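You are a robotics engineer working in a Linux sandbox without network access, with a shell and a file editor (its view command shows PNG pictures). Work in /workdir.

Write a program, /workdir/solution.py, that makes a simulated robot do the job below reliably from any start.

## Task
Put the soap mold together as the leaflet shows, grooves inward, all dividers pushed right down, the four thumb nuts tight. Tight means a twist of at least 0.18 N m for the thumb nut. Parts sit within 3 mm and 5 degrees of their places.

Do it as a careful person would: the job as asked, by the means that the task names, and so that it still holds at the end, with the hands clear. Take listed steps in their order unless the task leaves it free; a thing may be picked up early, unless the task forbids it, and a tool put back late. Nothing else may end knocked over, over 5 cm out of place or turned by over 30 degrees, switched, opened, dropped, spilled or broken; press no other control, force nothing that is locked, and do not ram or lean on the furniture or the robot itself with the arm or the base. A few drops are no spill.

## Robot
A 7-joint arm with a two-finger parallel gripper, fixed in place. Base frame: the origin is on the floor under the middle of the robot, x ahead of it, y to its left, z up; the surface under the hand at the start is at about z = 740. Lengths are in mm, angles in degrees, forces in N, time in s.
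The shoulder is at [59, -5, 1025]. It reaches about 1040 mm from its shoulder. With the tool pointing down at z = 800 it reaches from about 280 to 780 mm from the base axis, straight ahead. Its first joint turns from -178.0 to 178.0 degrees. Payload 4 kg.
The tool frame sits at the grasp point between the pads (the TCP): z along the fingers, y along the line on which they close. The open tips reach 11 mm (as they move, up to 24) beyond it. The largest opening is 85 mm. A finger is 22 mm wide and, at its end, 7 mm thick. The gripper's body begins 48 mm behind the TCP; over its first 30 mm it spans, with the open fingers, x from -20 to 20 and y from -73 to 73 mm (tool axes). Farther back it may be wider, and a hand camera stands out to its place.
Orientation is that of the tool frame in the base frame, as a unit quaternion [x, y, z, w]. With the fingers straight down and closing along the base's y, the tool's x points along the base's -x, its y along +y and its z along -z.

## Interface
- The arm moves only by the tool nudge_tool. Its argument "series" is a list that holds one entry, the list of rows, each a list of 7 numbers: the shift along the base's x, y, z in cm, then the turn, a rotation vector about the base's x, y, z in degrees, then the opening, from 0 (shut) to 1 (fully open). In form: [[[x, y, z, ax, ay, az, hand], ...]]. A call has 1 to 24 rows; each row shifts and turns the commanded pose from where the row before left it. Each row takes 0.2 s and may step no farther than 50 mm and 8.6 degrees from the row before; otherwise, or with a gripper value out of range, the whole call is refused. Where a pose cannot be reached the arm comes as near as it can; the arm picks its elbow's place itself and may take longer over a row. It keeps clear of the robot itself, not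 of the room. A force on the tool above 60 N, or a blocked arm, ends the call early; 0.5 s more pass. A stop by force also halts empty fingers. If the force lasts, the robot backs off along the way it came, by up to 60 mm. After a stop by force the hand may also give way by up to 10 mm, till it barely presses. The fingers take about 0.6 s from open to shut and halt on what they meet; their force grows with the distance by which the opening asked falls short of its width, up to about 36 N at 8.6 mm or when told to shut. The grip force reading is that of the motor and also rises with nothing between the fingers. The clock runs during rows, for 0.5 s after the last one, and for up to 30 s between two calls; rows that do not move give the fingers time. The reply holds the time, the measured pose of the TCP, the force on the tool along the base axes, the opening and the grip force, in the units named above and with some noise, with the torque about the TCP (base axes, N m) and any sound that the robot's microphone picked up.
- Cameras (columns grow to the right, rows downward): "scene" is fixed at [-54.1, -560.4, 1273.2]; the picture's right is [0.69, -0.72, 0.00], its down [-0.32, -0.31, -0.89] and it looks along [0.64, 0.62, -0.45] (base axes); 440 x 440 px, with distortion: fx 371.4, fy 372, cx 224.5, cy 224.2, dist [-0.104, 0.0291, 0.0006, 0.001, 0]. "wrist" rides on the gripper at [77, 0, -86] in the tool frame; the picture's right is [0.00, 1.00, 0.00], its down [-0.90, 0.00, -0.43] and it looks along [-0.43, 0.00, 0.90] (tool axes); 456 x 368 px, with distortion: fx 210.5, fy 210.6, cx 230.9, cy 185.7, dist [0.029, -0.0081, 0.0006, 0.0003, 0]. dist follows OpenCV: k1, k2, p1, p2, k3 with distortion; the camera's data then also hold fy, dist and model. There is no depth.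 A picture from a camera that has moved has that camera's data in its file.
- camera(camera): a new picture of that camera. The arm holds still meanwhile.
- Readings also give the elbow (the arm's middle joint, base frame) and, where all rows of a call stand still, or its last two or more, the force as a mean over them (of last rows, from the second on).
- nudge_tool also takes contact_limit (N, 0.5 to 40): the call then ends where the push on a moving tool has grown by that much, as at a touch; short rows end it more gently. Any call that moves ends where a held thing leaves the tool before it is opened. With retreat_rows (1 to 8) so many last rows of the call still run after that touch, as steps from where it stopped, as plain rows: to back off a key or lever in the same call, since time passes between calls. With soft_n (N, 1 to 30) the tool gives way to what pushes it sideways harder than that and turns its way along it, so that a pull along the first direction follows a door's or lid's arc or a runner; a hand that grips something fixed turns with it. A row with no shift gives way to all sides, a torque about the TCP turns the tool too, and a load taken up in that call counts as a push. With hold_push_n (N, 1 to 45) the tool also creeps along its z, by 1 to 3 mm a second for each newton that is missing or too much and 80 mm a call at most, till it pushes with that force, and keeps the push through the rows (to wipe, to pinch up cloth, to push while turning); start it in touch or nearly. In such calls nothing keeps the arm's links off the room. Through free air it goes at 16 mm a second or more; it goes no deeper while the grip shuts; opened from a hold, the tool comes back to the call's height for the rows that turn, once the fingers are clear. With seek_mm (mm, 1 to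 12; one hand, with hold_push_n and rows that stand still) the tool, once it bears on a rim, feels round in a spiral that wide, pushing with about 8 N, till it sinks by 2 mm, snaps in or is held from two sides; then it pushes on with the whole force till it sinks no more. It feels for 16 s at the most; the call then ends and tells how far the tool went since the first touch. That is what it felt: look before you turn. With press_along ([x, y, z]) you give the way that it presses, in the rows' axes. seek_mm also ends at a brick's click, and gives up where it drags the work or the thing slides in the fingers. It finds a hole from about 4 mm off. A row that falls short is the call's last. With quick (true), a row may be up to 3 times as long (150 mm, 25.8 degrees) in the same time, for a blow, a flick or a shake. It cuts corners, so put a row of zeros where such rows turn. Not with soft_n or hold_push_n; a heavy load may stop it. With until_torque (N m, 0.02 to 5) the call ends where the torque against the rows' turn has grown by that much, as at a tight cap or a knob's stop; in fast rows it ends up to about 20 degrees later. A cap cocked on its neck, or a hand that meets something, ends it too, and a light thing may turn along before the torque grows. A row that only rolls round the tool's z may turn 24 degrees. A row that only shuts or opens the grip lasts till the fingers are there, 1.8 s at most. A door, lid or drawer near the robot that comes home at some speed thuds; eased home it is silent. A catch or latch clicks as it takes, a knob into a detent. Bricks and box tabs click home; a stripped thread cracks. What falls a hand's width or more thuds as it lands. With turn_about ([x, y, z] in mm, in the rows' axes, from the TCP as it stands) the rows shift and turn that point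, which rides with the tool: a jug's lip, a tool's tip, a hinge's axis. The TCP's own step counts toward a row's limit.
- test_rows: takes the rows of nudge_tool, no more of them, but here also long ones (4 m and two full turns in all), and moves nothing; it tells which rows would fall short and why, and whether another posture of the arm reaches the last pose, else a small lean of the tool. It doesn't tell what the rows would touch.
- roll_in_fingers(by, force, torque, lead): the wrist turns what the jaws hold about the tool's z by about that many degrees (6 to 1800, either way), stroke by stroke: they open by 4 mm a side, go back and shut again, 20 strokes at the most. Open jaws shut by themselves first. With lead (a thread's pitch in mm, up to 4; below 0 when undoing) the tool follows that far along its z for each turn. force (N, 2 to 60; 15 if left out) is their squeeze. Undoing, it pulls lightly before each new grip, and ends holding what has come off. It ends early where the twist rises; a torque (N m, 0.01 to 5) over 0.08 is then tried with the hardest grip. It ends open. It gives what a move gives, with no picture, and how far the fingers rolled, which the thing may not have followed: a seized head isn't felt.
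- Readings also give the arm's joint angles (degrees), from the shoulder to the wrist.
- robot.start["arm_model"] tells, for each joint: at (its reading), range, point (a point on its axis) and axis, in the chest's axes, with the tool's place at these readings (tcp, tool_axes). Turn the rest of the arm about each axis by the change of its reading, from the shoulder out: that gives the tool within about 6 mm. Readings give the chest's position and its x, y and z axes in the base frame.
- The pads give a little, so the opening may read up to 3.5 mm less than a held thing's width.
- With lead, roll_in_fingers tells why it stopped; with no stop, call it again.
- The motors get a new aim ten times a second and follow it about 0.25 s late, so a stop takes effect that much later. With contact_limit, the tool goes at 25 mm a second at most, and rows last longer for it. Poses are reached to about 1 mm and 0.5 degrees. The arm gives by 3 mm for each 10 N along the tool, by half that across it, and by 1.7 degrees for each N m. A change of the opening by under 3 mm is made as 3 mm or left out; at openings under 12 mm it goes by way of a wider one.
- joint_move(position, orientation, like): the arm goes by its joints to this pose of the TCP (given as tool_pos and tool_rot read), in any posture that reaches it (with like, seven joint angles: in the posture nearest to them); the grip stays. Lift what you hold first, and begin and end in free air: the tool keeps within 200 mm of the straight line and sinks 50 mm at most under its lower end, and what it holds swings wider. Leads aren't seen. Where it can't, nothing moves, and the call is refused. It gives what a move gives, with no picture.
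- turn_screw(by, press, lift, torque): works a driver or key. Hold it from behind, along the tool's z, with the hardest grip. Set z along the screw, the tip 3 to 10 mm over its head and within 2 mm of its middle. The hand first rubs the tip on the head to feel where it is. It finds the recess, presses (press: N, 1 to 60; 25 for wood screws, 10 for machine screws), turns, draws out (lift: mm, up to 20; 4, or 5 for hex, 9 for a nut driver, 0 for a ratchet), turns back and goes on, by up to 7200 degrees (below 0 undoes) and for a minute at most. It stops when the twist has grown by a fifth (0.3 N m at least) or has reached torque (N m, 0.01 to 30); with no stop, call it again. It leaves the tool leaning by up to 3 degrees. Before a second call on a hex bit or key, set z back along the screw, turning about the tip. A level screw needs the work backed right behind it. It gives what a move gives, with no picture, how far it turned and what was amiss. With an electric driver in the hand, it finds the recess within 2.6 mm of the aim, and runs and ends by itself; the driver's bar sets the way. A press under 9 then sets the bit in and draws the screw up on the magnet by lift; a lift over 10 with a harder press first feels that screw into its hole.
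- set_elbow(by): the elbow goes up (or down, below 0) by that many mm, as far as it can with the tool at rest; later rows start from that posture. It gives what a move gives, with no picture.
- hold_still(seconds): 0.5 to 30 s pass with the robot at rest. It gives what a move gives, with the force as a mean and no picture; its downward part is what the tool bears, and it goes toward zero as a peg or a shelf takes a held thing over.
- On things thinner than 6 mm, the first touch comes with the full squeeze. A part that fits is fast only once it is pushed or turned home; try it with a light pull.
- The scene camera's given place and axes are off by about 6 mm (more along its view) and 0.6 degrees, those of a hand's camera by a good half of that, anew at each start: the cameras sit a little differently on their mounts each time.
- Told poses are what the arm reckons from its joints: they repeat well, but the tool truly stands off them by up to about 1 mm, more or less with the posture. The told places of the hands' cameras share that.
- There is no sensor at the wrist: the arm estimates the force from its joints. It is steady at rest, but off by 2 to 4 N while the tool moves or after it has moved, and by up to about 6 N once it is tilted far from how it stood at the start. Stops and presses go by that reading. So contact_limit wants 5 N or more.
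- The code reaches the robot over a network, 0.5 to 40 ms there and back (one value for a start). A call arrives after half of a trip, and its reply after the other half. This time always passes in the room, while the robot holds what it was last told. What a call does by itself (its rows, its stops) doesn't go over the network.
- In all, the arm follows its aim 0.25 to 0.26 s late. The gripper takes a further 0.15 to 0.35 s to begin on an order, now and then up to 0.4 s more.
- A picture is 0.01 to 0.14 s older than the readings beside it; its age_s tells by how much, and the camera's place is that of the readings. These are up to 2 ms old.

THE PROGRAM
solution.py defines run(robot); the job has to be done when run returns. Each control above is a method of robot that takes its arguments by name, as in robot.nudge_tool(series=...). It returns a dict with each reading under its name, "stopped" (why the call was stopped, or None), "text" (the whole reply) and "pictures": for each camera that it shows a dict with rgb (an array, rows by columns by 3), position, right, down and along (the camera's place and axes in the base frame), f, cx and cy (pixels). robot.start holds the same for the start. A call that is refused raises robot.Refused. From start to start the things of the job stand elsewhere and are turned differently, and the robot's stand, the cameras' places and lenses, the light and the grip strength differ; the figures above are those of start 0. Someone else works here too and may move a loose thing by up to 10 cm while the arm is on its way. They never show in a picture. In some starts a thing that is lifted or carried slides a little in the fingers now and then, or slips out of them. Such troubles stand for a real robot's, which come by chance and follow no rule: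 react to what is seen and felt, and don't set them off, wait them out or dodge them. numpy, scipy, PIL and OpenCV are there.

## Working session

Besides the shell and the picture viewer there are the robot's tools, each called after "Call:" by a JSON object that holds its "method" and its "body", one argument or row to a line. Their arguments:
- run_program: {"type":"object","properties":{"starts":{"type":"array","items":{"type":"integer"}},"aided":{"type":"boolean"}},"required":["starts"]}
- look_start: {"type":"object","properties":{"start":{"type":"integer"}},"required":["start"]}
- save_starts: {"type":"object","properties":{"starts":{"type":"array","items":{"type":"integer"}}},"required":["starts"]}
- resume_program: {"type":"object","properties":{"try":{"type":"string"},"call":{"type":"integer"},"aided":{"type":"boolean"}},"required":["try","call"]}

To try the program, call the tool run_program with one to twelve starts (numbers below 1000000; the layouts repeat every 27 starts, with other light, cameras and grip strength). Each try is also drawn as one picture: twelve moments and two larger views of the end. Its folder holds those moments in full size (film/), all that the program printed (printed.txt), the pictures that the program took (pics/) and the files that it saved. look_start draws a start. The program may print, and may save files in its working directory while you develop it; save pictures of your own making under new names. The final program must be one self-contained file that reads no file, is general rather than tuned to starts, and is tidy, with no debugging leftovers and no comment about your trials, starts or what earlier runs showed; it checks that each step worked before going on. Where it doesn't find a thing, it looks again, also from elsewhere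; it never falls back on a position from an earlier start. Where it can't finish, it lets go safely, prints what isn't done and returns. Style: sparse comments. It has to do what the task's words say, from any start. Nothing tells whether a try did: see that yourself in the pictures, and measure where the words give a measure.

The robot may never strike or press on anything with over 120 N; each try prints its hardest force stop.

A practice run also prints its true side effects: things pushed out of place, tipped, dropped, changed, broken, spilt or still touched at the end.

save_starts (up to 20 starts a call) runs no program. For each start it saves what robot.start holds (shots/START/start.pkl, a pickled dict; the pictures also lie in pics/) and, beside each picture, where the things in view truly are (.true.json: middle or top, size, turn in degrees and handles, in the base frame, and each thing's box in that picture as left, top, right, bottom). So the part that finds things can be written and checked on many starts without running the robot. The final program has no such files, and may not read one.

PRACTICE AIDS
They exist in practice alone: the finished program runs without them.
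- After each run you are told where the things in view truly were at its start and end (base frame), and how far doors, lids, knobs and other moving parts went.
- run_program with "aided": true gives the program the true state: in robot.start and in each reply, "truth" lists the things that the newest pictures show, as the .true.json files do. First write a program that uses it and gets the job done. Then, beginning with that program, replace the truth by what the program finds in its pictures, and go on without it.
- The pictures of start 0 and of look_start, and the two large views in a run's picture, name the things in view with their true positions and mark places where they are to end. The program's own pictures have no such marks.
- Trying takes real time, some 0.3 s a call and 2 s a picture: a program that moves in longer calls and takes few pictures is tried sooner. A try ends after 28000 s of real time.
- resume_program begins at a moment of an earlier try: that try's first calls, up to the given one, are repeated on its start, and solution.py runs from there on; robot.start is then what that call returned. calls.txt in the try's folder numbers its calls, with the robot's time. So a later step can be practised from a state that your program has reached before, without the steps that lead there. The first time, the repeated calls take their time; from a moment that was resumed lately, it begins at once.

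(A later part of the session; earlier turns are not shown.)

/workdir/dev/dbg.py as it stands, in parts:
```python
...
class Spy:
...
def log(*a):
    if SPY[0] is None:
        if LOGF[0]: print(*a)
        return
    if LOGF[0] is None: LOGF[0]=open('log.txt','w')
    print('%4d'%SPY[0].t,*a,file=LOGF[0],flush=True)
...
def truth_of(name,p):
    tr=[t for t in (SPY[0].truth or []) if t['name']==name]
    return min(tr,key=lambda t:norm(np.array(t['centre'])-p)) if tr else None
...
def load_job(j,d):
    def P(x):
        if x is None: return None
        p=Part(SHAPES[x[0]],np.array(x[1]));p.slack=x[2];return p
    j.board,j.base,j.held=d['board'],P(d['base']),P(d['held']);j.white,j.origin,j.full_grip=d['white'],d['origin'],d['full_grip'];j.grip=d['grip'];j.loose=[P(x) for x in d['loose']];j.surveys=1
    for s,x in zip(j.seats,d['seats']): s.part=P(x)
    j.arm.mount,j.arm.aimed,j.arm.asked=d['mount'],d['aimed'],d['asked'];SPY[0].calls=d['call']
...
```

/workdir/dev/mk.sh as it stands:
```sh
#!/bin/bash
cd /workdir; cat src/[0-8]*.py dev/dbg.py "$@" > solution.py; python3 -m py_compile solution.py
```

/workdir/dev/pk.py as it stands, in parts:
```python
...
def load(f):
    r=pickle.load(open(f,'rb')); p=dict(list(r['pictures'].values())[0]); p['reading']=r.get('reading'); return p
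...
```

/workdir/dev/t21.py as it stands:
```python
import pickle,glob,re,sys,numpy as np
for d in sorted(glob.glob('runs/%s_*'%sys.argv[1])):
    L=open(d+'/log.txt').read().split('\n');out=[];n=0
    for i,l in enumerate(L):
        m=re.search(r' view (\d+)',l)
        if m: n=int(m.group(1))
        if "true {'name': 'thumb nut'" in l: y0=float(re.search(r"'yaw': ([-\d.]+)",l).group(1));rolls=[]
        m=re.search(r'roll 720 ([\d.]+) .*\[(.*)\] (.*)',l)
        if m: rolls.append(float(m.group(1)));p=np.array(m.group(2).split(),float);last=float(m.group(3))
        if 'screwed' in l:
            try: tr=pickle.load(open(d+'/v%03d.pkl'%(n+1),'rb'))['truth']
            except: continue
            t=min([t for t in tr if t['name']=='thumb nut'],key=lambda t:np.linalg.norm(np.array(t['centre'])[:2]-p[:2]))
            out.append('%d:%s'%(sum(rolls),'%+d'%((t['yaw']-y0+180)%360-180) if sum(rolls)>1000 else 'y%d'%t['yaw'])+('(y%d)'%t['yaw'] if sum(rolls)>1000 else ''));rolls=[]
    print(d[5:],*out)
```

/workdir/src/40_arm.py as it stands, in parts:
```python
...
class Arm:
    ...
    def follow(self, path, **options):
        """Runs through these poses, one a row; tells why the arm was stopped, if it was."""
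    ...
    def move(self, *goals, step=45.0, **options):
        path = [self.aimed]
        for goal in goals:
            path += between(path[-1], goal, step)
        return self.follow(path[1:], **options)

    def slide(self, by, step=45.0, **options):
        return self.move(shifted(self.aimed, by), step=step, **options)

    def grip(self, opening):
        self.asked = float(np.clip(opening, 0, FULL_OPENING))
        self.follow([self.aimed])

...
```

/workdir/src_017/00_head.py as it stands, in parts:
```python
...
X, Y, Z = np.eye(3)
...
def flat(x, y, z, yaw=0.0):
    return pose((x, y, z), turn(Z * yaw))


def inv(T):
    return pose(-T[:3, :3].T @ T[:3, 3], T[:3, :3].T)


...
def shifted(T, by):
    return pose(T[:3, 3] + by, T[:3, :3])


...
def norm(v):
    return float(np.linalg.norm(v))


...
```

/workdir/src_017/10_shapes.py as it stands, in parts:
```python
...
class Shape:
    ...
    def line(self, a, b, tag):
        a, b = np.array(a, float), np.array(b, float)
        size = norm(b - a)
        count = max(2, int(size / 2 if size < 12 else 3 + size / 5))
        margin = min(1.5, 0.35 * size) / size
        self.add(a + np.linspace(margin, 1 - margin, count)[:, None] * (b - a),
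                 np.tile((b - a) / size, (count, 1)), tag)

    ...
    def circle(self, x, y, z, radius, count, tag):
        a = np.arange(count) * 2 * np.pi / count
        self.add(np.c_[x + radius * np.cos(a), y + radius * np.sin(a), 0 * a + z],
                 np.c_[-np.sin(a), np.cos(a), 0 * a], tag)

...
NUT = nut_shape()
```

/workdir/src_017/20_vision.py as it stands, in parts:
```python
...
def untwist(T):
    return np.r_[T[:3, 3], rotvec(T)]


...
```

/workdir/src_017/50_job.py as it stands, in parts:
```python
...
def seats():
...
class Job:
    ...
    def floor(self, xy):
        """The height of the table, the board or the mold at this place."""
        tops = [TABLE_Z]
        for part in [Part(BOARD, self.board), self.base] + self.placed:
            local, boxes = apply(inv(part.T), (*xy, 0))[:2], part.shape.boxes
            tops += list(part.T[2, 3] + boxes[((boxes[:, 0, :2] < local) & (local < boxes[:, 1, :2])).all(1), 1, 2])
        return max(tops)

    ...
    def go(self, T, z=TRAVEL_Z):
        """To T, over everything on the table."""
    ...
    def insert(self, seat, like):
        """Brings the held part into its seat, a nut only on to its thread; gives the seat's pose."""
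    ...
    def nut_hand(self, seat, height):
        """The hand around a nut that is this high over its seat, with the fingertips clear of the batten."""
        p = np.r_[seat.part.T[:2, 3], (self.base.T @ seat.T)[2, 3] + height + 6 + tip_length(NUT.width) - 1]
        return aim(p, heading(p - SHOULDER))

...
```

```bash
cd /workdir && python3 dev/t21.py 017; python3 - <<'E'
import re,glob,numpy as np
import matplotlib; matplotlib.use('Agg')
import matplotlib.pyplot as plt
ds=sorted(glob.glob('runs/017_*'))
fig,ax=plt.subplots(3,3,figsize=(15,11));k=0
for d in ds:
    L=[l.split() for l in open(d+'/log.txt') if 'probe cmd' in l]
    if not L: continue
    a=np.array([[float(l[3]),float(l[5]),float(l[6])] for l in L])
    x=ax.flat[k];k+=1
    x.plot(a[:18,0],a[:18,2],'b.-');x.plot(a[17:,0],a[17:,2],'r.-');x.plot(a[:18,0],(a[:18,0]-a[:18,1])/1.7,'c-');x.plot(a[17:,0],(a[17:,0]-a[17:,1])/1.7,'m-');x.set_title(d);x.grid()
plt.tight_layout();plt.savefig('v/a.png',dpi=70)
E
```

```text
017_start13 2171:-15(y148) 2162:-18(y64) 2162:-15(y68) 2162:-25(y-50) 11:y125 1:y56 8:y68 17:y-54
017_start14
017_start16 2133:-23(y-155) 2162:-17(y-122) 2140:-14(y-3) 2168:-28(y129) 2:y-148 1:y-124 1:y-10 1:y138
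017_start18 2162:-13(y-141) 2171:-18(y93) 2187:-23(y-179) 2162:-23(y-167) 18:y-156 21:y85 2:y176 11:y-170
017_start19 2171:-32(y160) 2161:-24(y54) 2162:-15(y-153) 2171:-16(y0) 22:y158 11:y51 11:y-158 17:y-1
017_start2 2181:-18(y-121) 2215:-18(y-112) 2171:-23(y-73) 2171:-30(y-14) 1:y-135 1:y-125 16:y-70 32:y-18
017_start20 2168:-26(y35) 2177:-27(y82) 2181:-15(y-122) 2162:-21(y-175) 17:y32 40:y73 1:y-134 1:y-166
017_start21 2171:-17(y-22) 2160:-20(y154) 2162:-17(y119) 2171:-19(y-101) 33:y-30 2:y152 11:y113 43:y-118
017_start4 2162:-21(y38) 2205:-16(y78) 2205:-15(y-76) 2200:-29(y113) 22:y36 1:y67 56:y-89 2:y112
017_start7 2162:-9(y-137) 2161:-21(y-31) 2171:-26(y-89) 2171:-30(y-167) 17:y-144 8:y-25 1:y-90 17:y-168Traceback (most recent call last):
  File "<stdin>", line 2, in <module>
ModuleNotFoundError: No module named 'matplotlib'
```

```bash
cd /workdir && cat > dev/plot.py <<'E'
import numpy as np,cv2
def plot(series,title='',size=(500,360),xl=None,yl=None):
    im=np.full((size[1],size[0],3),255,np.uint8)
    X=np.concatenate([s[0] for s in series]);Y=np.concatenate([s[1] for s in series])
    x0,x1=xl or (X.min(),X.max());y0,y1=yl or (Y.min(),Y.max())
    P=lambda x,y:(int(45+(x-x0)/(x1-x0+1e-9)*(size[0]-55)),int(size[1]-25-(y-y0)/(y1-y0+1e-9)*(size[1]-45)))
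    def ticks(a,b):
        s=10**np.floor(np.log10((b-a)/4+1e-9));s*=[m for m in (1,2,5,10) if (b-a)/(s*m)<9][0];return np.arange(np.ceil(a/s),np.floor(b/s)+1)*s
    for t in ticks(x0,x1): cv2.line(im,P(t,y0),P(t,y1),(220,)*3);cv2.putText(im,'%g'%t,(P(t,y0)[0]-8,size[1]-8),0,.4,(0,0,0))
    for t in ticks(y0,y1): cv2.line(im,P(x0,t),P(x1,t),(220,)*3 if abs(t)>1e-9 else (0,0,0));cv2.putText(im,'%g'%t,(2,P(x0,t)[1]+4),0,.4,(0,0,0))
    for x,y,c in series:
        p=np.array([P(a,b) for a,b in zip(x,y)]);cv2.polylines(im,[p],False,c,1,cv2.LINE_AA)
        for q in p: cv2.circle(im,tuple(int(v) for v in q),2,c,-1)
    cv2.putText(im,title,(50,14),0,.45,(0,0,0));return im
def grid(ims,cols,out='v/a.png'):
    ims=list(ims)
    while len(ims)%cols: ims.append(np.full_like(ims[0],255))
    cv2.imwrite(out,np.vstack([np.hstack(ims[i:i+cols]) for i in range(0,len(ims),cols)]))
E
python3 - <<'E'
import re,glob,numpy as np,sys
sys.path.insert(0,'dev');from plot import *
ims=[]
for d in sorted(glob.glob('runs/017_*')):
    L=[l.split() for l in open(d+'/log.txt') if 'probe cmd' in l]
    if not L: continue
    a=np.array([[float(l[3]),float(l[5]),float(l[6])] for l in L])
    ims.append(plot([(a[:18,0],a[:18,2],(255,0,0)),(a[17:,0],a[17:,2],(0,0,255)),(a[:18,0],(a[:18,0]-a[:18,1])/1.7,(255,200,0)),(a[17:,0],(a[17:,0]-a[17:,1])/1.7,(200,0,255))],d,yl=(-.7,.8)))
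grid(ims,3)
E
cat dev/e7.py; ls runs | grep 016
```

```text
def probe(job, seat, sign, n, step=0.6):
    arm=job.arm
    arm.asked = NUT.width + 14
    T = job.nut_hand(seat, 0)
    job.go(shifted(T, Z * 25), 890); arm.move(T, step=8, contact_limit=10); arm.grip(0)
    arm.follow([arm.aimed]*3)
    T0=arm.T; t0=np.array(arm.reading['ft_torque']); A0=arm.aimed
    for k in range(n):
        A=arm.aimed@flat(0,0,0,sign*step)
        arm.follow([A,A,A])
        log('   probe', 'cmd %.2f'%untwist(inv(A0)@arm.aimed)[5], 'act %.2f'%untwist(inv(T0)@arm.T)[5], np.array(arm.reading['ft_torque'])-t0, arm.opening, arm.reading['gripper_force'])
    arm.grip(NUT.width+14); arm.slide(Z*40)

def run(robot):
    robot=Spy(robot); job=Job(robot)
    job.find_base(); job.survey()
    arm=job.arm
    seats=sorted([s for s in job.seats if s.shape is NUT], key=lambda s: norm((job.base.T@s.T)[:2,3]))
    # worst lying nuts first
    for k,seat in enumerate(seats[:2]):
        seat.rest=(0,seat.rest[1],-55)
        nuts=sorted([p for p in job.loose if p.shape is NUT], key=lambda p:-tilt_of(p.T))
        job.next_loose=lambda s,n=nuts[0]: n
        try:
            log('=== nut',k)
            if k==1 and robot.start['truth'][0]['centre'][0]>590:
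                # turn it upside down on purpose
                nut,views=job.inspect(nuts[0]); 
                for way,l0,l1 in ((0,-28,55),(0,0,55)):
                    T=nut_grasp(nut,way,l0,4.5 if l0 else 6)
                    job.pick(nut,views,inv(nut.T)@T,42)
                    hand=aim((0,0,0),0,l1); n=hand@job.grip
                    low=min(apply(n,NUT.points)[:,2].min(), apply(hand,[(x,0,tip_length(NUT.width)) for x in (-11,11)])[:,2].min()-1)
                    n=shifted(n,-np.r_[apply(n,Z*NUT_H/2)[:2],low])
                    job.lay_down(flat(*job.free_places(NUT,nut.T[:3,3],job.obstacles())[0][:3,3])@n)
                    nut,views=job.inspect(nut)
                    if tilt_of(nut.T)>150: break
                job.next_loose=lambda s,n=nut: n
            goal=job.insert(seat, job.fetch(seat))
            seat.part, job.held = job.held, None
            seat.part.T=goal
            ok=job.screw(seat, THREAD_H)
            log('ok',ok)
            job.look()
            if k==0:
                probe(job,seat,1,16)
                for tq in (0.45,0.6,0.9,1.3):
                    T = job.nut_hand(seat, 0)
                    job.go(shifted(T, Z * 25), 890); arm.move(T, step=8, contact_limit=10)
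                    arm.roll(90,tq); log(arm.reading['text'])
                    arm.slide(Z*40)
            else:
                probe(job,seat,-1,16)
        except Trouble as e:
            log('TROUBLE',e)
            if job.held: job.put_back()
    print('end')
016_start1
016_start10
016_start14
016_start22
```

View /workdir/v/a.png

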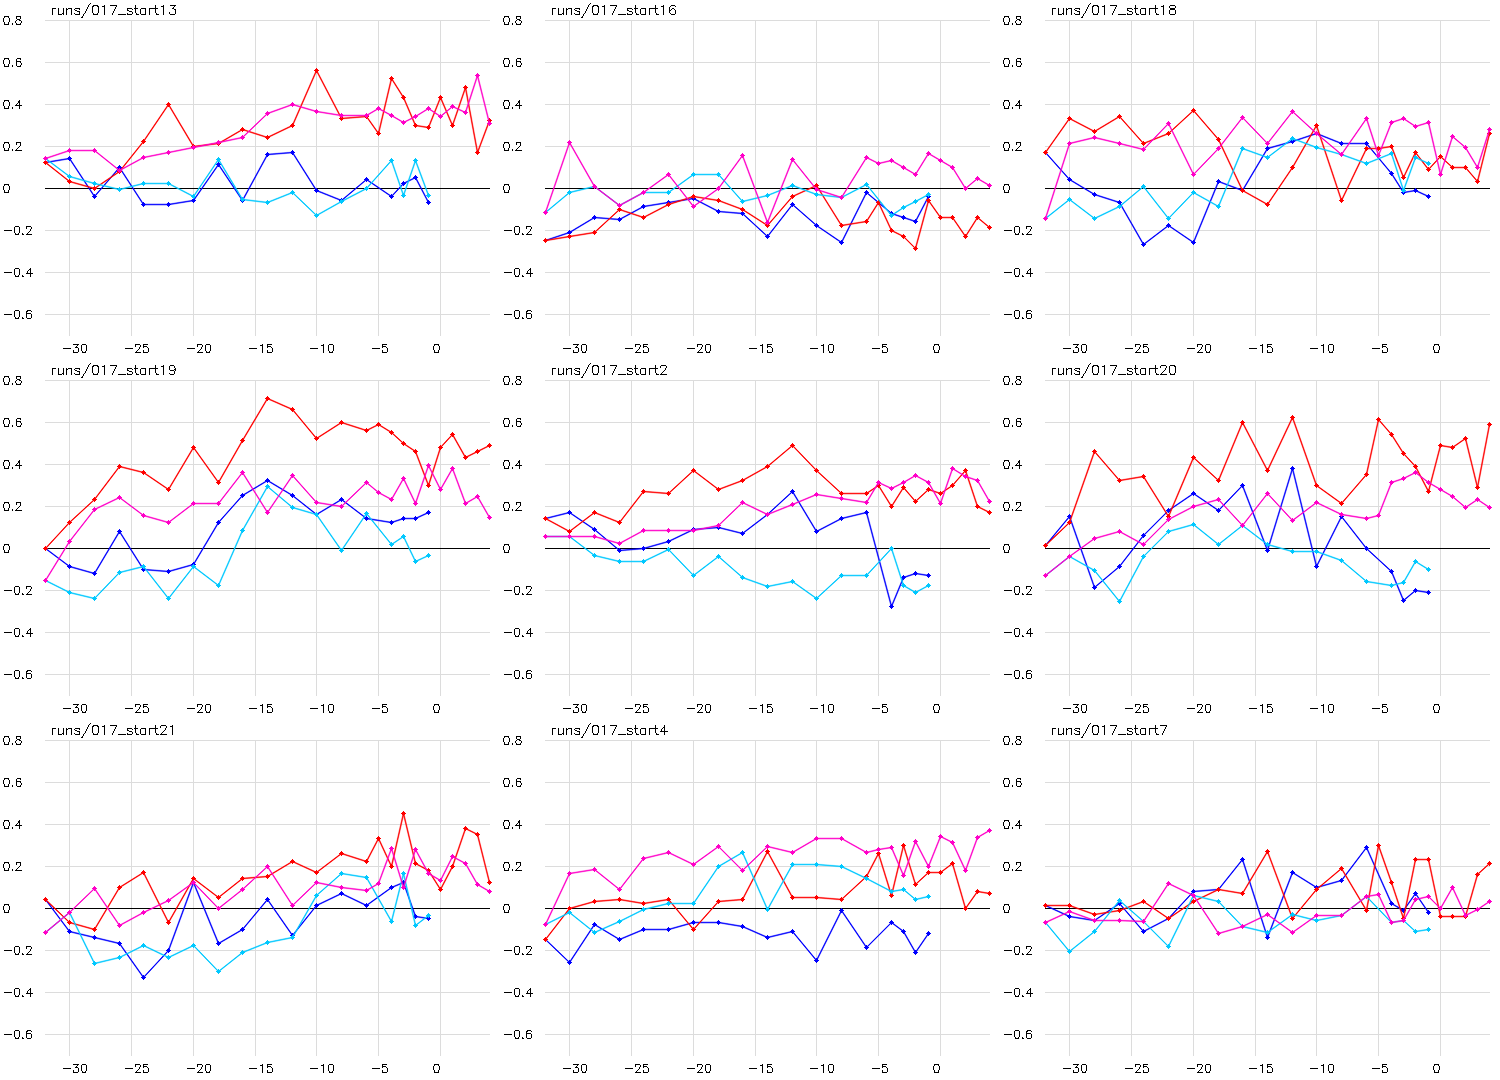

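```bash
cd /workdir && python3 dev/t21.py 016; grep -E "roll|probe|screwed|thread" runs/016_start1/log.txt | cut -c1-200 | head -70
```

```text
016_start1 2120:+1(y153) 2161:+0(y-84)
016_start10 2135:-2(y113) 2162:+1(y-4)
016_start14 2120:+0(y-33)
016_start22 2135:-1(y67)
  81     thread level 6.0 F [-1.7  0.   7.1]
 130   roll 720 720.0 None [456.7 -32.6 849.7] -179.75674562606366
 190   roll 720 720.0 None [456.2 -32.3 853.1] -179.99998314863598
 256   roll 720 680.0 the twist at the wrist rose to the torque asked for [455.8 -32.2 849.2] -140.71733853760986
 256   screwed 0.11111111111111116 True
 267    probe cmd 0.60 act 0.00 [-0.04 -0.01  0.17] 25.9 41.3
 268    probe cmd 1.20 act 0.34 [ 0.02 -0.04  0.3 ] 25.9 42.0
 269    probe cmd 1.80 act 1.14 [ 0.26 -0.1   0.38] 25.9 41.5
 270    probe cmd 2.40 act 1.84 [ 0.27 -0.21  0.49] 25.9 41.7
 271    probe cmd 3.00 act 1.95 [ 0.27 -0.21  0.47] 25.9 41.8
 273    probe cmd 3.60 act 2.41 [ 0.3  -0.26  0.61] 25.9 41.7
 274    probe cmd 4.20 act 2.64 [ 0.29 -0.25  0.66] 26.2 42.0
 275    probe cmd 4.80 act 3.32 [ 0.3  -0.39  0.62] 26.2 41.8
 276    probe cmd 5.40 act 4.24 [ 0.32 -0.62  0.66] 26.2 41.9
 277    probe cmd 6.00 act 5.05 [ 0.13 -0.53  0.51] 26.2 41.4
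 278    probe cmd 6.60 act 5.40 [-0.19 -0.41  0.64] 26.9 41.3
 279    probe cmd 7.20 act 6.21 [-0.07 -0.36  0.61] 26.9 42.0
 280    probe cmd 7.80 act 6.66 [-0.14 -0.18  0.56] 26.9 42.4
 281    probe cmd 8.40 act 7.36 [-0.17 -0.18  0.51] 26.9 41.8
 282    probe cmd 9.00 act 7.93 [-0.08 -0.15  0.47] 26.9 41.3
 284    probe cmd 9.60 act 8.74 [-0.08 -0.01  0.59] 27.2 41.5
 300   roll 90 1.0 the twist at the wrist rose to the torque asked for [458.7 -32.9 850.1] -1.932734791800101
fingers rolled: 1.0
 315   roll 90 1.0 the twist at the wrist rose to the torque asked for [458.8 -33.2 850.5] -2.3490264318591585
fingers rolled: 1.0
 327   roll 90 90.0 None [456.1 -35.1 849.6] -89.75395094769591
fingers rolled: 90.0
 340   roll 90 90.0 None [455.6 -34.8 849.8] -89.93592878961951
fingers rolled: 90.0
 370     thread level 5.6 F [0.8 0.9 7.5]
 419   roll 720 720.0 None [454.8 222.5 851.3] -179.25184650962393
 478   roll 720 720.0 None [455.2 222.7 852.6] -179.79625344179422
 538   roll 720 720.0 None [454.6 223.3 849.8] -179.92380177889106
 559   roll 720 1.0 the twist at the wrist rose to the torque asked for [454.7 223.7 849.5] -1.692704011800572
 559   screwed -0.1 True
 567    probe cmd -0.60 act -0.11 [-0.02 -0.02 -0.21] 25.9 42.0
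 568    probe cmd -1.20 act -0.72 [ 0.01  0.   -0.24] 25.9 41.7
 569    probe cmd -1.80 act -1.31 [ 0.    0.02 -0.25] 25.9 41.4
 570    probe cmd -2.40 act -2.03 [-0.15  0.06 -0.24] 25.9 41.8
 571    probe cmd -3.00 act -2.50 [-0.24 -0.07 -0.24] 25.9 40.9
 572    probe cmd -3.60 act -3.20 [-0.15 -0.09 -0.23] 25.9 42.0
 574    probe cmd -4.20 act -3.70 [-0.25 -0.18 -0.21] 25.9 42.1
 575    probe cmd -4.80 act -4.28 [-0.13 -0.25 -0.24] 25.9 42.0
 576    probe cmd -5.40 act -4.90 [-0.08 -0.16 -0.2 ] 25.9 41.5
 577    probe cmd -6.00 act -5.48 [ 0.04 -0.15 -0.21] 25.9 41.7
 578    probe cmd -6.60 act -6.09 [-0.04 -0.05 -0.19] 25.9 41.8
 579    probe cmd -7.20 act -6.67 [-0.21 -0.08 -0.17] 25.9 42.0
 580    probe cmd -7.80 act -7.40 [-0.13 -0.06 -0.19] 25.9 41.7
 581    probe cmd -8.40 act -7.90 [-0.15 -0.15 -0.18] 25.9 42.6
 582    probe cmd -9.00 act -8.52 [ 0.   -0.09 -0.13] 25.9 41.5
 583    probe cmd -9.60 act -9.25 [ 0.02 -0.19 -0.09] 25.9 41.3
```

```bash
cd /workdir && grep -A22 -m1 "roll 90" runs/016_start1/log.txt | cut -c1-400; python3 - <<'E'
import pickle
tr=pickle.load(open('/workdir/runs/017_start13/v100.pkl','rb'))['truth'] if False else None
import glob
f=sorted(glob.glob('/workdir/runs/017_start13/v*.pkl'))[-1]
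for t in pickle.load(open(f,'rb'))['truth']:
    if t['name'] in('thumb nut','clamp batten'): print(t)
E
```

```text
 300   roll 90 1.0 the twist at the wrist rose to the torque asked for [458.7 -32.9 850.1] -1.932734791800101
 300 time_s: 300.5
tool_pos: [458.7, -32.9, 850.1]
tool_rot: [0.998, -0.058, 0.001, 0.0]
contact_force: [-1.1, 0.4, 0.1]
mean force: [-1.16, 0.51, 0.13]
ft_torque: [0.03, -0.29, 0.15]
grip_width: 39.0
gripper_force: 0.1
joint angles: [1.3, 27.5, 8.5, 111.9, -5.9, 40.9, 4.1]
elbow: [255.2, -1.1, 1398.0]
chest position: [-0.1, -0.3, 1024.9]
chest axes: [[1.0, 0.0, 0.0], [0.0, 1.0, 0.0], [0.0, 0.0, 1.0]]
fingers rolled: 1.0
strokes: 2
stopped: the twist at the wrist rose to the torque asked for
 315    STOP the twist at the wrist rose to the torque asked for
 315   roll 90 1.0 the twist at the wrist rose to the torque asked for [458.8 -33.2 850.5] -2.3490264318591585
 315 time_s: 315.0
tool_pos: [458.8, -33.2, 850.5]
tool_rot: [0.998, -0.062, 0.001, 0.0]
contact_force: [1.5, 3.1, -0.7]
mean force: [1.41, 3.21, -0.7]
{'name': 'clamp batten', 'centre': [606.0, 186.0, 817.0], 'size': [34.0, 204.0, 10.0], 'yaw': -90.0, 'tilt': 0, 'foot_top_z': [812.0, 822.0]}
{'name': 'clamp batten', 'centre': [605.0, -74.0, 817.0], 'size': [34.0, 204.0, 10.0], 'yaw': 90.0, 'tilt': 0, 'foot_top_z': [812.0, 822.0]}
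{'name': 'thumb nut', 'centre': [514.0, 185.0, 829.0], 'size': [28.0, 28.0, 15.0], 'yaw': 125.0, 'tilt': 0, 'foot_top_z': [822.0, 837.0]}
{'name': 'thumb nut', 'centre': [698.0, 184.0, 829.0], 'size': [28.0, 28.0, 15.0], 'yaw': 68.0, 'tilt': 0, 'foot_top_z': [822.0, 837.0]}
{'name': 'thumb nut', 'centre': [697.0, -74.0, 829.0], 'size': [28.0, 28.0, 15.0], 'yaw': 56.0, 'tilt': 0, 'foot_top_z': [822.0, 837.0]}
{'name': 'thumb nut', 'centre': [513.0, -73.0, 829.0], 'size': [28.0, 28.0, 15.0], 'yaw': -54.0, 'tilt': 0, 'foot_top_z': [822.0, 837.0]}
```

```bash
cd /workdir && cat > dev/e9.py <<'E'

def nut_yaw(job,seat):
    job.arm.robot.camera(camera='wrist');t=truth_of('thumb nut',seat.part.T[:3,3]);return t['yaw'] if t and norm(np.array(t['centre'])-seat.part.T[:3,3])<20 else 999
def probe(job, seat, steps):
    arm=job.arm
    arm.asked = NUT.width + 14
    T = job.nut_hand(seat, 0)
    job.go(shifted(T, Z * 25), 890); arm.move(T, step=8, contact_limit=10)
    arm.follow([arm.aimed]*3); t0=np.array(arm.reading['ft_torque'])
    log('   probe open', t0, nut_yaw(job,seat)); arm.grip(0); arm.follow([arm.aimed]*3); log('   probe shut', arm.reading['ft_torque'], arm.force, arm.opening, nut_yaw(job,seat))
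    T0=arm.T; A0=arm.aimed
    for step in steps:
        A=arm.aimed@flat(0,0,0,step)
        arm.follow([A,A,A])
        log('   probe', 'cmd %.2f'%untwist(inv(A0)@arm.aimed)[5], 'act %.2f'%untwist(inv(T0)@arm.T)[5], '%.2f'%(arm.reading['ft_torque'][2]-t0[2]), nut_yaw(job,seat), arm.opening, arm.reading['gripper_force'], arm.force, arm.reading['ft_torque'])
    arm.grip(NUT.width+14); log('   probe open', nut_yaw(job,seat)); arm.slide(Z*40)

def run(robot):
    robot=Spy(robot); job=Job(robot)
    load_job(job,pickle.loads(JOB))
    probe(job,job.seats[11],[2]*25+[-2]*30+[2]*25)
    probe(job,job.seats[12],[-2]*15+[2]*40+[-2]*20)
    print('end')
E
cat > dev/mkr.sh <<'E'
#!/bin/bash
# mkr.sh job.pkl extra.py
cd /workdir; python3 -c "import sys;print('\nJOB='+repr(open(sys.argv[1],'rb').read()))" $1 > /tmp/job.py; dev/mk.sh /tmp/job.py $2
E
chmod +x dev/mkr.sh; dev/mkr.sh runs/017_start13/job_11_658.pkl dev/e9.py; sed -n 655,661p runs/017_start13/calls.txt; head -3 runs/017_start13/calls.txt
```

```text
655 1660.3 s nudge_tool
656 1660.3 s camera
657 1662.1 s nudge_tool
658 1662.1 s camera
659 1665.9 s nudge_tool
660 1668.2 s nudge_tool
661 1669.5 s nudge_tool
1 6.7 s joint_move
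2 6.7 s camera
3 11.1 s nudge_tool
```

Call:
{"method": "resume_program", "body": {
  "try": "017_start13",
  "call": 658,
  "aided": true
}}

```text
start 13: the program ran to its end; ended at 1864 s after 330 calls; force stops 0; side effects: none; picture: runs/018_start13/film.png
truly, at the start (base frame, mm): mold base middle [622.0, 56.0, 793.0], turned 90.0 degrees; grooved side middle [565.0, 246.0, 771.0], turned 180.0 degrees; mold end middle [565.0, 356.0, 771.0], turned 180.0 degrees; long divider middle [565.0, -154.0, 771.0], turned 0.0 degrees; clamp batten middle [565.0, 458.0, 754.0], turned -90.0 degrees; grooved side middle [565.0, 301.0, 771.0], turned 0.0 degrees; mold end middle [565.0, 401.0, 771.0], turned 0.0 degrees; long divider middle [565.0, -192.0, 771.0], turned 0.0 degrees; clamp batten middle [480.0, -402.0, 753.0], turned 54.0 degrees; cross divider middle [565.0, -230.0, 771.0], turned 0.0 degrees; cross divider middle [565.0, -268.0, 771.0], turned 0.0 degrees; cross divider middle [565.0, -306.0, 771.0], turned 0.0 degrees; thumb nut middle [388.0, 176.0, 752.0], turned 97.0 degrees; thumb nut middle [396.0, 88.0, 756.0], turned 74.0 degrees; thumb nut middle [473.0, 1.0, 756.0], turned 89.0 degrees; thumb nut middle [385.0, -36.0, 749.0], turned -15.0 degrees
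truly, at the end (base frame, mm): mold base middle [604.0, 55.0, 793.0], turned 89.0 degrees; grooved side middle [511.0, 56.0, 789.0], turned -91.0 degrees; mold end middle [605.0, 169.0, 789.0], turned 179.0 degrees; long divider middle [631.0, 54.0, 789.0], turned 89.0 degrees; clamp batten middle [606.0, 185.0, 817.0], turned -91.0 degrees; grooved side middle [697.0, 53.0, 789.0], turned 89.0 degrees; mold end middle [601.0, -60.0, 789.0], turned -1.0 degrees; long divider middle [575.0, 55.0, 789.0], turned 89.0 degrees; clamp batten middle [602.0, -75.0, 817.0], turned 89.0 degrees; cross divider middle [604.0, 55.0, 789.0], turned -1.0 degrees; cross divider middle [605.0, 111.0, 789.0], turned -1.0 degrees; cross divider middle [602.0, -1.0, 789.0], turned -1.0 degrees; thumb nut middle [514.0, 185.0, 829.0], turned 141.0 degrees; thumb nut middle [698.0, 183.0, 829.0], turned 67.0 degrees; thumb nut middle [694.0, -75.0, 829.0], turned 47.0 degrees; thumb nut middle [510.0, -73.0, 829.0], turned -50.0 degrees
end
```

```bash
cd /workdir; grep probe runs/018_start13/log.txt | cut -c1-130 | awk 'NR<84'
```

```text
1667    probe open [ 0.33 -0.43  0.24] 148.0
1669    probe shut [0.33, -0.23, 0.36] [-1.1 -4.1  1.9] 27.6 148.0
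1670    probe cmd 2.00 act 1.64 -0.20 146.0 27.6 45.2 [-0.2 -4.4  2.2] [0.23, -0.45, 0.04]
1671    probe cmd 4.00 act 3.73 -0.05 144.0 27.6 44.5 [-0.2 -5.4  2. ] [0.72, -0.41, 0.19]
1673    probe cmd 6.00 act 5.93 0.30 142.0 27.6 45.3 [-1.1 -5.   2.6] [0.1, -0.39, 0.54]
1674    probe cmd 8.00 act 7.67 0.03 140.0 27.6 44.8 [-1.4 -5.4  1.6] [0.36, -0.59, 0.27]
1675    probe cmd 10.00 act 9.63 0.29 138.0 27.6 45.1 [-0.6 -4.1  1. ] [0.06, -0.36, 0.53]
1676    probe cmd 12.00 act 11.82 0.22 137.0 27.6 44.8 [-1.2 -4.7  2.3] [-0.02, -0.37, 0.46]
1677    probe cmd 14.00 act 13.54 0.00 135.0 27.6 45.1 [-0.5 -6.   1.3] [0.42, -0.42, 0.24]
1678    probe cmd 16.00 act 15.60 -0.17 133.0 27.6 45.2 [-2.1 -5.9  1.9] [0.42, -0.28, 0.07]
1680    probe cmd 18.00 act 17.56 0.37 132.0 27.6 44.3 [-0.9 -4.5  2. ] [0.16, -0.06, 0.61]
1681    probe cmd 20.00 act 19.51 0.47 130.0 27.6 45.1 [-0.3 -4.6  2.2] [0.24, -0.14, 0.71]
1682    probe cmd 22.00 act 21.34 0.38 130.0 27.6 45.0 [ 0.5 -3.   2.4] [-0.1, -0.16, 0.62]
1683    probe cmd 24.00 act 23.63 0.07 130.0 28.1 45.0 [-1.2 -4.   3.1] [-0.18, -0.17, 0.31]
1684    probe cmd 26.00 act 25.81 0.48 129.0 28.1 44.7 [-0.2 -4.2  1.8] [0.42, -0.08, 0.72]
1685    probe cmd 28.00 act 27.76 0.38 129.0 28.1 45.3 [-0.6 -5.9  2. ] [0.28, -0.03, 0.62]
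1687    probe cmd 30.00 act 29.71 0.06 129.0 28.1 44.9 [-1.8 -6.   3.4] [-0.08, -0.25, 0.3]
1688    probe cmd 32.00 act 31.78 0.23 129.0 28.1 45.1 [-1.4 -5.8  1.5] [0.42, -0.38, 0.47]
1689    probe cmd 34.00 act 33.62 -0.04 128.0 28.1 45.0 [-2.5 -5.7  2.5] [0.04, -0.32, 0.2]
1690    probe cmd 36.00 act 35.93 0.05 128.0 27.6 44.9 [-1.6 -6.3  0.3] [0.7, -0.35, 0.29]
1691    probe cmd 38.00 act 37.89 0.06 128.0 27.6 45.1 [-1.8 -5.9 -0.2] [0.35, -0.28, 0.3]
1692    probe cmd 40.00 act 39.98 -0.18 128.0 27.6 44.4 [-2.9 -5.8  0.7] [0.16, -0.39, 0.06]
1694    probe cmd 42.00 act 42.30 -0.01 128.0 27.3 45.1 [-2.8 -4.1  0.5] [0.04, -0.3, 0.23]
1695    probe cmd 44.00 act 43.94 -0.06 128.0 26.8 44.6 [-3.  -3.8  0. ] [0.07, -0.35, 0.18]
1696    probe cmd 46.00 act 46.39 -0.07 128.0 26.8 44.4 [-1.9 -4.7 -0.2] [0.22, -0.27, 0.17]
1697    probe cmd 48.00 act 48.50 -0.31 128.0 26.5 44.9 [-2.8 -4.8  0.2] [0.54, -0.34, -0.07]
1698    probe cmd 50.00 act 50.03 -0.05 128.0 26.0 44.6 [-4.2 -4.9  1.3] [0.44, -0.5, 0.19]
1699    probe cmd 48.00 act 48.61 -0.20 130.0 26.0 44.2 [-3.1 -4.9  1.1] [0.6, -0.45, 0.04]
1701    probe cmd 46.00 act 46.61 -0.50 132.0 26.0 44.6 [-2.7 -2.5  1.7] [-0.1, -0.42, -0.26]
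1702    probe cmd 44.00 act 44.75 -0.30 133.0 26.0 44.8 [-5.  -3.6  1.7] [0.54, -0.54, -0.06]
1703    probe cmd 42.00 act 42.65 -0.46 136.0 26.0 44.8 [-3.9 -3.   1.3] [0.58, -0.62, -0.22]
1704    probe cmd 40.00 act 40.32 -0.45 138.0 26.0 45.0 [-4.  -2.8  1.6] [0.05, -0.69, -0.21]
1705    probe cmd 38.00 act 38.58 -0.45 140.0 26.0 44.7 [-3.6 -1.9  0.9] [0.09, -0.64, -0.21]
1706    probe cmd 36.00 act 36.62 -0.49 142.0 26.0 44.9 [-3.  -3.   0.7] [0.65, -0.38, -0.25]
1708    probe cmd 34.00 act 34.43 -0.22 144.0 26.0 44.7 [-3.4 -3.   2. ] [0.08, -0.4, 0.02]
1709    probe cmd 32.00 act 32.36 -0.39 146.0 26.0 44.8 [-2.5 -3.5  1. ] [0.67, -0.26, -0.15]
1710    probe cmd 30.00 act 30.51 -0.09 148.0 26.0 44.7 [-2.1 -2.6  1.3] [0.2, -0.21, 0.15]
1711    probe cmd 28.00 act 28.45 -0.04 150.0 26.0 45.2 [-2.4 -2.2  2. ] [0.1, -0.17, 0.2]
1712    probe cmd 26.00 act 26.04 -0.21 153.0 26.0 44.8 [-2.6 -2.   0.7] [0.06, -0.33, 0.03]
1713    probe cmd 24.00 act 24.32 -0.29 154.0 26.0 44.2 [-2.9 -3.4  1. ] [0.65, -0.22, -0.05]
1715    probe cmd 22.00 act 22.14 -0.04 157.0 26.0 44.3 [-1.8 -2.3  0.2] [0.65, -0.13, 0.2]
1716    probe cmd 20.00 act 20.08 0.11 159.0 26.0 44.7 [-2.3 -0.9  1.4] [0.07, -0.26, 0.35]
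1717    probe cmd 18.00 act 18.36 -0.19 161.0 26.0 44.8 [-2.5 -1.   1.4] [-0.11, -0.46, 0.05]
1718    probe cmd 16.00 act 16.18 -0.23 163.0 26.0 45.1 [-1.9 -1.   1.7] [0.48, -0.24, 0.01]
1719    probe cmd 14.00 act 14.11 -0.05 165.0 26.0 45.0 [-2.7 -0.5  1.7] [-0.11, -0.53, 0.19]
1720    probe cmd 12.00 act 12.05 -0.08 167.0 26.0 44.8 [-1.7 -1.5  0.4] [-0.05, -0.45, 0.16]
1722    probe cmd 10.00 act 10.08 -0.06 169.0 26.0 44.7 [-1.9 -2.7  0. ] [0.67, -0.28, 0.18]
1723    probe cmd 8.00 act 8.24 -0.09 171.0 26.0 44.8 [-0.2 -2.3  0.1] [0.75, -0.12, 0.15]
1724    probe cmd 6.00 act 6.27 -0.20 173.0 26.0 44.5 [ 0.2 -2.3  0.7] [0.59, -0.02, 0.04]
1725    probe cmd 4.00 act 4.18 0.02 175.0 26.0 45.0 [ 0.  -2.6  0.5] [0.17, -0.17, 0.26]
1726    probe cmd 2.00 act 2.45 -0.10 177.0 26.0 44.9 [ 0.4 -2.   1.3] [0.23, -0.09, 0.14]
1727    probe cmd -0.00 act 0.00 -0.07 179.0 26.0 44.9 [ 0.8 -2.1  0.5] [0.1, 0.05, 0.17]
1729    probe cmd -2.00 act -1.98 -0.18 -179.0 26.0 45.1 [ 0.2 -2.9  1.8] [0.45, 0.04, 0.06]
1730    probe cmd -4.00 act -3.64 -0.23 -177.0 26.0 45.0 [ 0.2 -2.6  1.6] [0.41, 0.07, 0.01]
1731    probe cmd -6.00 act -5.76 -0.13 -175.0 26.0 45.1 [-0.2 -2.9  1.1] [0.32, -0.06, 0.11]
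1732    probe cmd -8.00 act -7.76 -0.11 -173.0 26.0 44.3 [-0.2 -2.4  1.3] [0.21, -0.08, 0.13]
1733    probe cmd -10.00 act -9.53 -0.14 -171.0 26.0 43.8 [-0.6 -3.1  0.9] [0.35, -0.15, 0.1]
1734    probe cmd -8.00 act -8.01 -0.09 -173.0 26.0 44.7 [-1.  -3.6  1.5] [0.38, -0.13, 0.15]
1736    probe cmd -6.00 act -6.01 -0.09 -175.0 26.0 45.5 [-1.1 -3.6  1.4] [0.46, -0.22, 0.15]
1737    probe cmd -4.00 act -3.87 -0.13 -177.0 26.0 45.2 [-0.9 -3.7  1.4] [0.54, -0.25, 0.11]
1738    probe cmd -2.00 act -2.11 -0.14 -178.0 26.0 44.7 [-0.5 -3.4  1.4] [0.47, -0.14, 0.1]
1739    probe cmd -0.00 act 0.11 -0.13 179.0 26.0 44.8 [-1.3 -2.7  1.7] [0.42, -0.31, 0.11]
1740    probe cmd 2.00 act 2.22 -0.17 177.0 26.0 44.8 [-0.5 -3.2  0.6] [0.42, -0.3, 0.07]
1741    probe cmd 4.00 act 3.96 -0.22 175.0 26.0 44.8 [-1.1 -2.7  1.1] [0.49, -0.08, 0.02]
1743    probe cmd 6.00 act 5.93 -0.08 174.0 26.0 44.3 [-1.  -2.   1.7] [0.1, -0.09, 0.16]
1744    probe cmd 8.00 act 8.12 -0.17 171.0 26.0 45.0 [ 0.6 -3.   0.4] [0.65, -0.07, 0.07]
1745    probe cmd 10.00 act 9.97 -0.23 170.0 26.0 45.2 [ 0.  -3.6  1. ] [0.83, -0.1, 0.01]
1746    probe cmd 12.00 act 11.93 0.00 168.0 26.0 45.2 [-1.7 -1.8  2.7] [0.03, -0.15, 0.24]
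1747    probe cmd 14.00 act 14.23 -0.02 165.0 26.0 44.9 [-0.7 -0.3  2. ] [-0.16, -0.11, 0.22]
1748    probe cmd 16.00 act 15.95 -0.20 164.0 26.0 44.9 [-1.1 -1.   3.4] [-0.11, -0.19, 0.04]
1750    probe cmd 18.00 act 18.02 -0.07 162.0 26.0 44.9 [-0.3 -1.4  1.4] [0.56, -0.08, 0.17]
1751    probe cmd 20.00 act 20.20 -0.19 160.0 26.0 44.2 [-0.7 -1.3  2.8] [-0.18, -0.13, 0.05]
1752    probe cmd 22.00 act 21.91 -0.20 158.0 26.0 45.1 [-0.4 -1.1  2.8] [0.0, 0.0, 0.04]
1753    probe cmd 24.00 act 23.86 -0.21 156.0 26.0 44.8 [-1.  -1.2  2.6] [0.22, 0.11, 0.03]
1755    probe cmd 26.00 act 26.04 -0.21 154.0 26.0 45.1 [ 2.  -1.3  0.8] [-0.13, 0.05, 0.03]
1756    probe cmd 28.00 act 27.87 0.00 152.0 26.0 45.0 [ 3.  -1.9  1.2] [0.01, -0.17, 0.24]
1757    probe cmd 30.00 act 29.83 -0.01 151.0 26.0 44.8 [ 1.4 -2.9  0.6] [0.33, -0.02, 0.23]
1759    probe cmd 32.00 act 31.78 0.05 149.0 26.0 45.2 [ 0.1 -4.   1.4] [0.11, 0.11, 0.29]
1760    probe cmd 34.00 act 33.74 0.01 147.0 26.0 44.9 [-1.6 -1.9  1.2] [0.29, -0.18, 0.25]
1761    probe cmd 36.00 act 35.81 0.06 145.0 26.0 44.7 [ 1.2 -3.1  1. ] [0.44, -0.28, 0.3]
1762    probe cmd 38.00 act 37.89 0.03 143.0 26.0 44.7 [-3.2 -5.2 -0.2] [0.54, -0.27, 0.27]
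1763    probe cmd 40.00 act 39.51 0.05 141.0 26.0 44.8 [-0.7 -2.6 -0.1] [-0.13, 0.05, 0.29]
1765    probe open 141.0
```

```bash
cd /workdir && grep probe runs/018_start13/log.txt | awk 'NR>=84' | awk '{print $4,$7,$8,$9}' | paste -sd'|'; for s in 10 14 22; do echo; echo $s; grep probe runs/016_start$s/log.txt | head -16 | awk '{print $4,$(NF-2),$(NF-1),$NF}' | paste -sd'|'; done; for d in runs/017_*; do echo $d $(grep gripped $d/log.txt | tail -2 | sed 's/.* w //'); done
```

```text
[ 0.41] 65.0 |[0.08, [0.4 0.9 2.8]|-2.00 -0.33 64.0 26.0|-4.00 -0.49 65.0 26.0|-6.00 -0.47 67.0 26.0|-8.00 -0.32 69.0 26.0|-10.00 -0.39 71.0 26.0|-12.00 -0.15 73.0 26.0|-14.00 -0.38 75.0 25.5|-16.00 -0.36 77.0 26.0|-18.00 -0.14 79.0 26.0|-20.00 -0.45 80.0 26.0|-22.00 -0.16 82.0 26.0|-24.00 -0.20 85.0 26.0|-26.00 -0.37 87.0 26.0|-28.00 -0.33 89.0 26.0|-30.00 -0.22 90.0 26.0|-28.00 -0.20 89.0 26.0|-26.00 -0.26 87.0 26.0|-24.00 -0.11 85.0 26.0|-22.00 -0.07 83.0 26.0|-20.00 -0.33 81.0 25.5|-18.00 -0.23 79.0 26.0|-16.00 -0.17 77.0 26.0|-14.00 -0.23 75.0 26.0|-12.00 0.04 73.0 26.0|-10.00 -0.19 71.0 26.0|-8.00 0.08 70.0 26.0|-6.00 0.03 68.0 26.0|-4.00 -0.02 66.0 26.0|-2.00 0.00 64.0 26.0|0.00 -0.11 62.0 26.0|2.00 -0.18 60.0 26.0|4.00 0.19 58.0 26.0|6.00 -0.03 56.0 26.0|8.00 -0.02 55.0 26.0|10.00 0.18 53.0 26.0|12.00 0.04 51.0 26.0|14.00 0.15 49.0 26.0|16.00 0.21 48.0 26.0|18.00 0.25 46.0 26.0|20.00 0.18 44.0 26.5|22.00 0.16 42.0 26.5|24.00 0.39 41.0 26.5|26.00 0.11 39.0 26.5|28.00 0.44 37.0 26.5|30.00 0.38 35.0 26.5|32.00 0.21 34.0 26.5|34.00 0.25 32.0 26.5|36.00 0.28 32.0 26.8|38.00 0.10 31.0 26.8|40.00 0.10 31.0 27.3|42.00 0.10 30.0 27.3|44.00 0.17 30.0 27.6|46.00 0.01 29.0 27.6|48.00 -0.02 29.0 27.6|50.00 0.01 28.0 27.6|48.00 -0.58 28.0 27.6|46.00 -0.35 29.0 27.6|44.00 -0.20 29.0 27.6|42.00 -0.27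 29.0 27.3|40.00 -0.21 29.0 27.3|38.00 -0.02 29.0 26.8|36.00 0.02 29.0 26.5|34.00 -0.27 29.0 26.0|32.00 -0.42 29.0 26.0|30.00 -0.63 30.0 26.0|28.00 -0.97 30.0 26.0|26.00 -0.75 32.0 26.0|24.00 -0.67 34.0 26.5|22.00 -0.82 35.0 26.5|20.00 -0.43 37.0 26.5|18.00 -0.47 39.0 26.5|16.00 -0.61 41.0 26.5|14.00 -0.52 43.0 26.5|12.00 -0.53 45.0 26.5|10.00 -0.74 47.0 26.5|47.0   

10
0.60 0.17] 25.9 22.8|1.20 0.42] 25.9 22.7|1.80 0.46] 26.2 22.8|2.40 0.41] 26.2 22.6|3.00 0.37] 26.2 22.2|3.60 0.35] 26.2 22.6|4.20 0.49] 26.9 22.7|4.80 0.45] 26.9 23.1|5.40 0.33] 26.9 22.5|6.00 0.37] 26.9 22.8|6.60 0.38] 26.9 23.3|7.20 0.37] 27.2 22.5|7.80 0.35] 27.2 22.7|8.40 0.35] 27.2 23.1|9.00 0.41] 27.2 23.0|9.60 0.32] 27.2 23.1

14
0.60 ] 26.0 27.7|1.20 0.35] 26.0 27.7|1.80 0.38] 26.0 27.6|2.40 ] 26.0 28.3|3.00 0.49] 26.0 27.8|3.60 0.45] 26.0 27.9|4.20 ] 26.5 28.4|4.80 0.42] 26.5 27.5|5.40 0.49] 26.5 28.1|6.00 ] 26.5 27.5|6.60 0.33] 26.8 28.2|7.20 0.33] 26.8 28.1|7.80 0.25] 26.8 28.0|8.40 ] 26.8 27.8|9.00 ] 27.3 28.0|9.60 0.24] 27.3 28.0

22
0.60 0.12] 26.4 43.7|1.20 0.25] 26.4 43.5|1.80 0.57] 26.4 43.8|2.40 0.59] 26.4 43.3|3.00 0.75] 26.4 43.8|3.60 0.68] 26.4 43.6|4.20 0.61] 26.8 44.2|4.80 0.58] 26.8 43.9|5.40 0.62] 26.8 43.3|6.00 0.61] 26.8 43.2|6.60 0.41] 27.2 43.2|7.20 0.51] 27.2 43.4|7.80 0.35] 27.2 44.1|8.40 ] 27.2 43.5|9.00 0.48] 27.2 43.7|9.60 ] 27.2 44.2
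runs/017_start13 27.3 45.0 26.8 44.8
runs/017_start14 34.1 27.8 26.0 28.4
runs/017_start16 25.9 43.9 26.4 43.8
runs/017_start18 27.9 23.9 27.5 23.8
runs/017_start19 26.0 30.8 26.0 31.2
runs/017_start2 26.0 44.9 26.0 45.3
runs/017_start20 28.0 41.7 26.0 41.8
runs/017_start21 26.3 32.3 27.2 31.6
runs/017_start4 28.1 24.6 28.1 24.6
runs/017_start7 28.0 39.6 27.5 39.8
```

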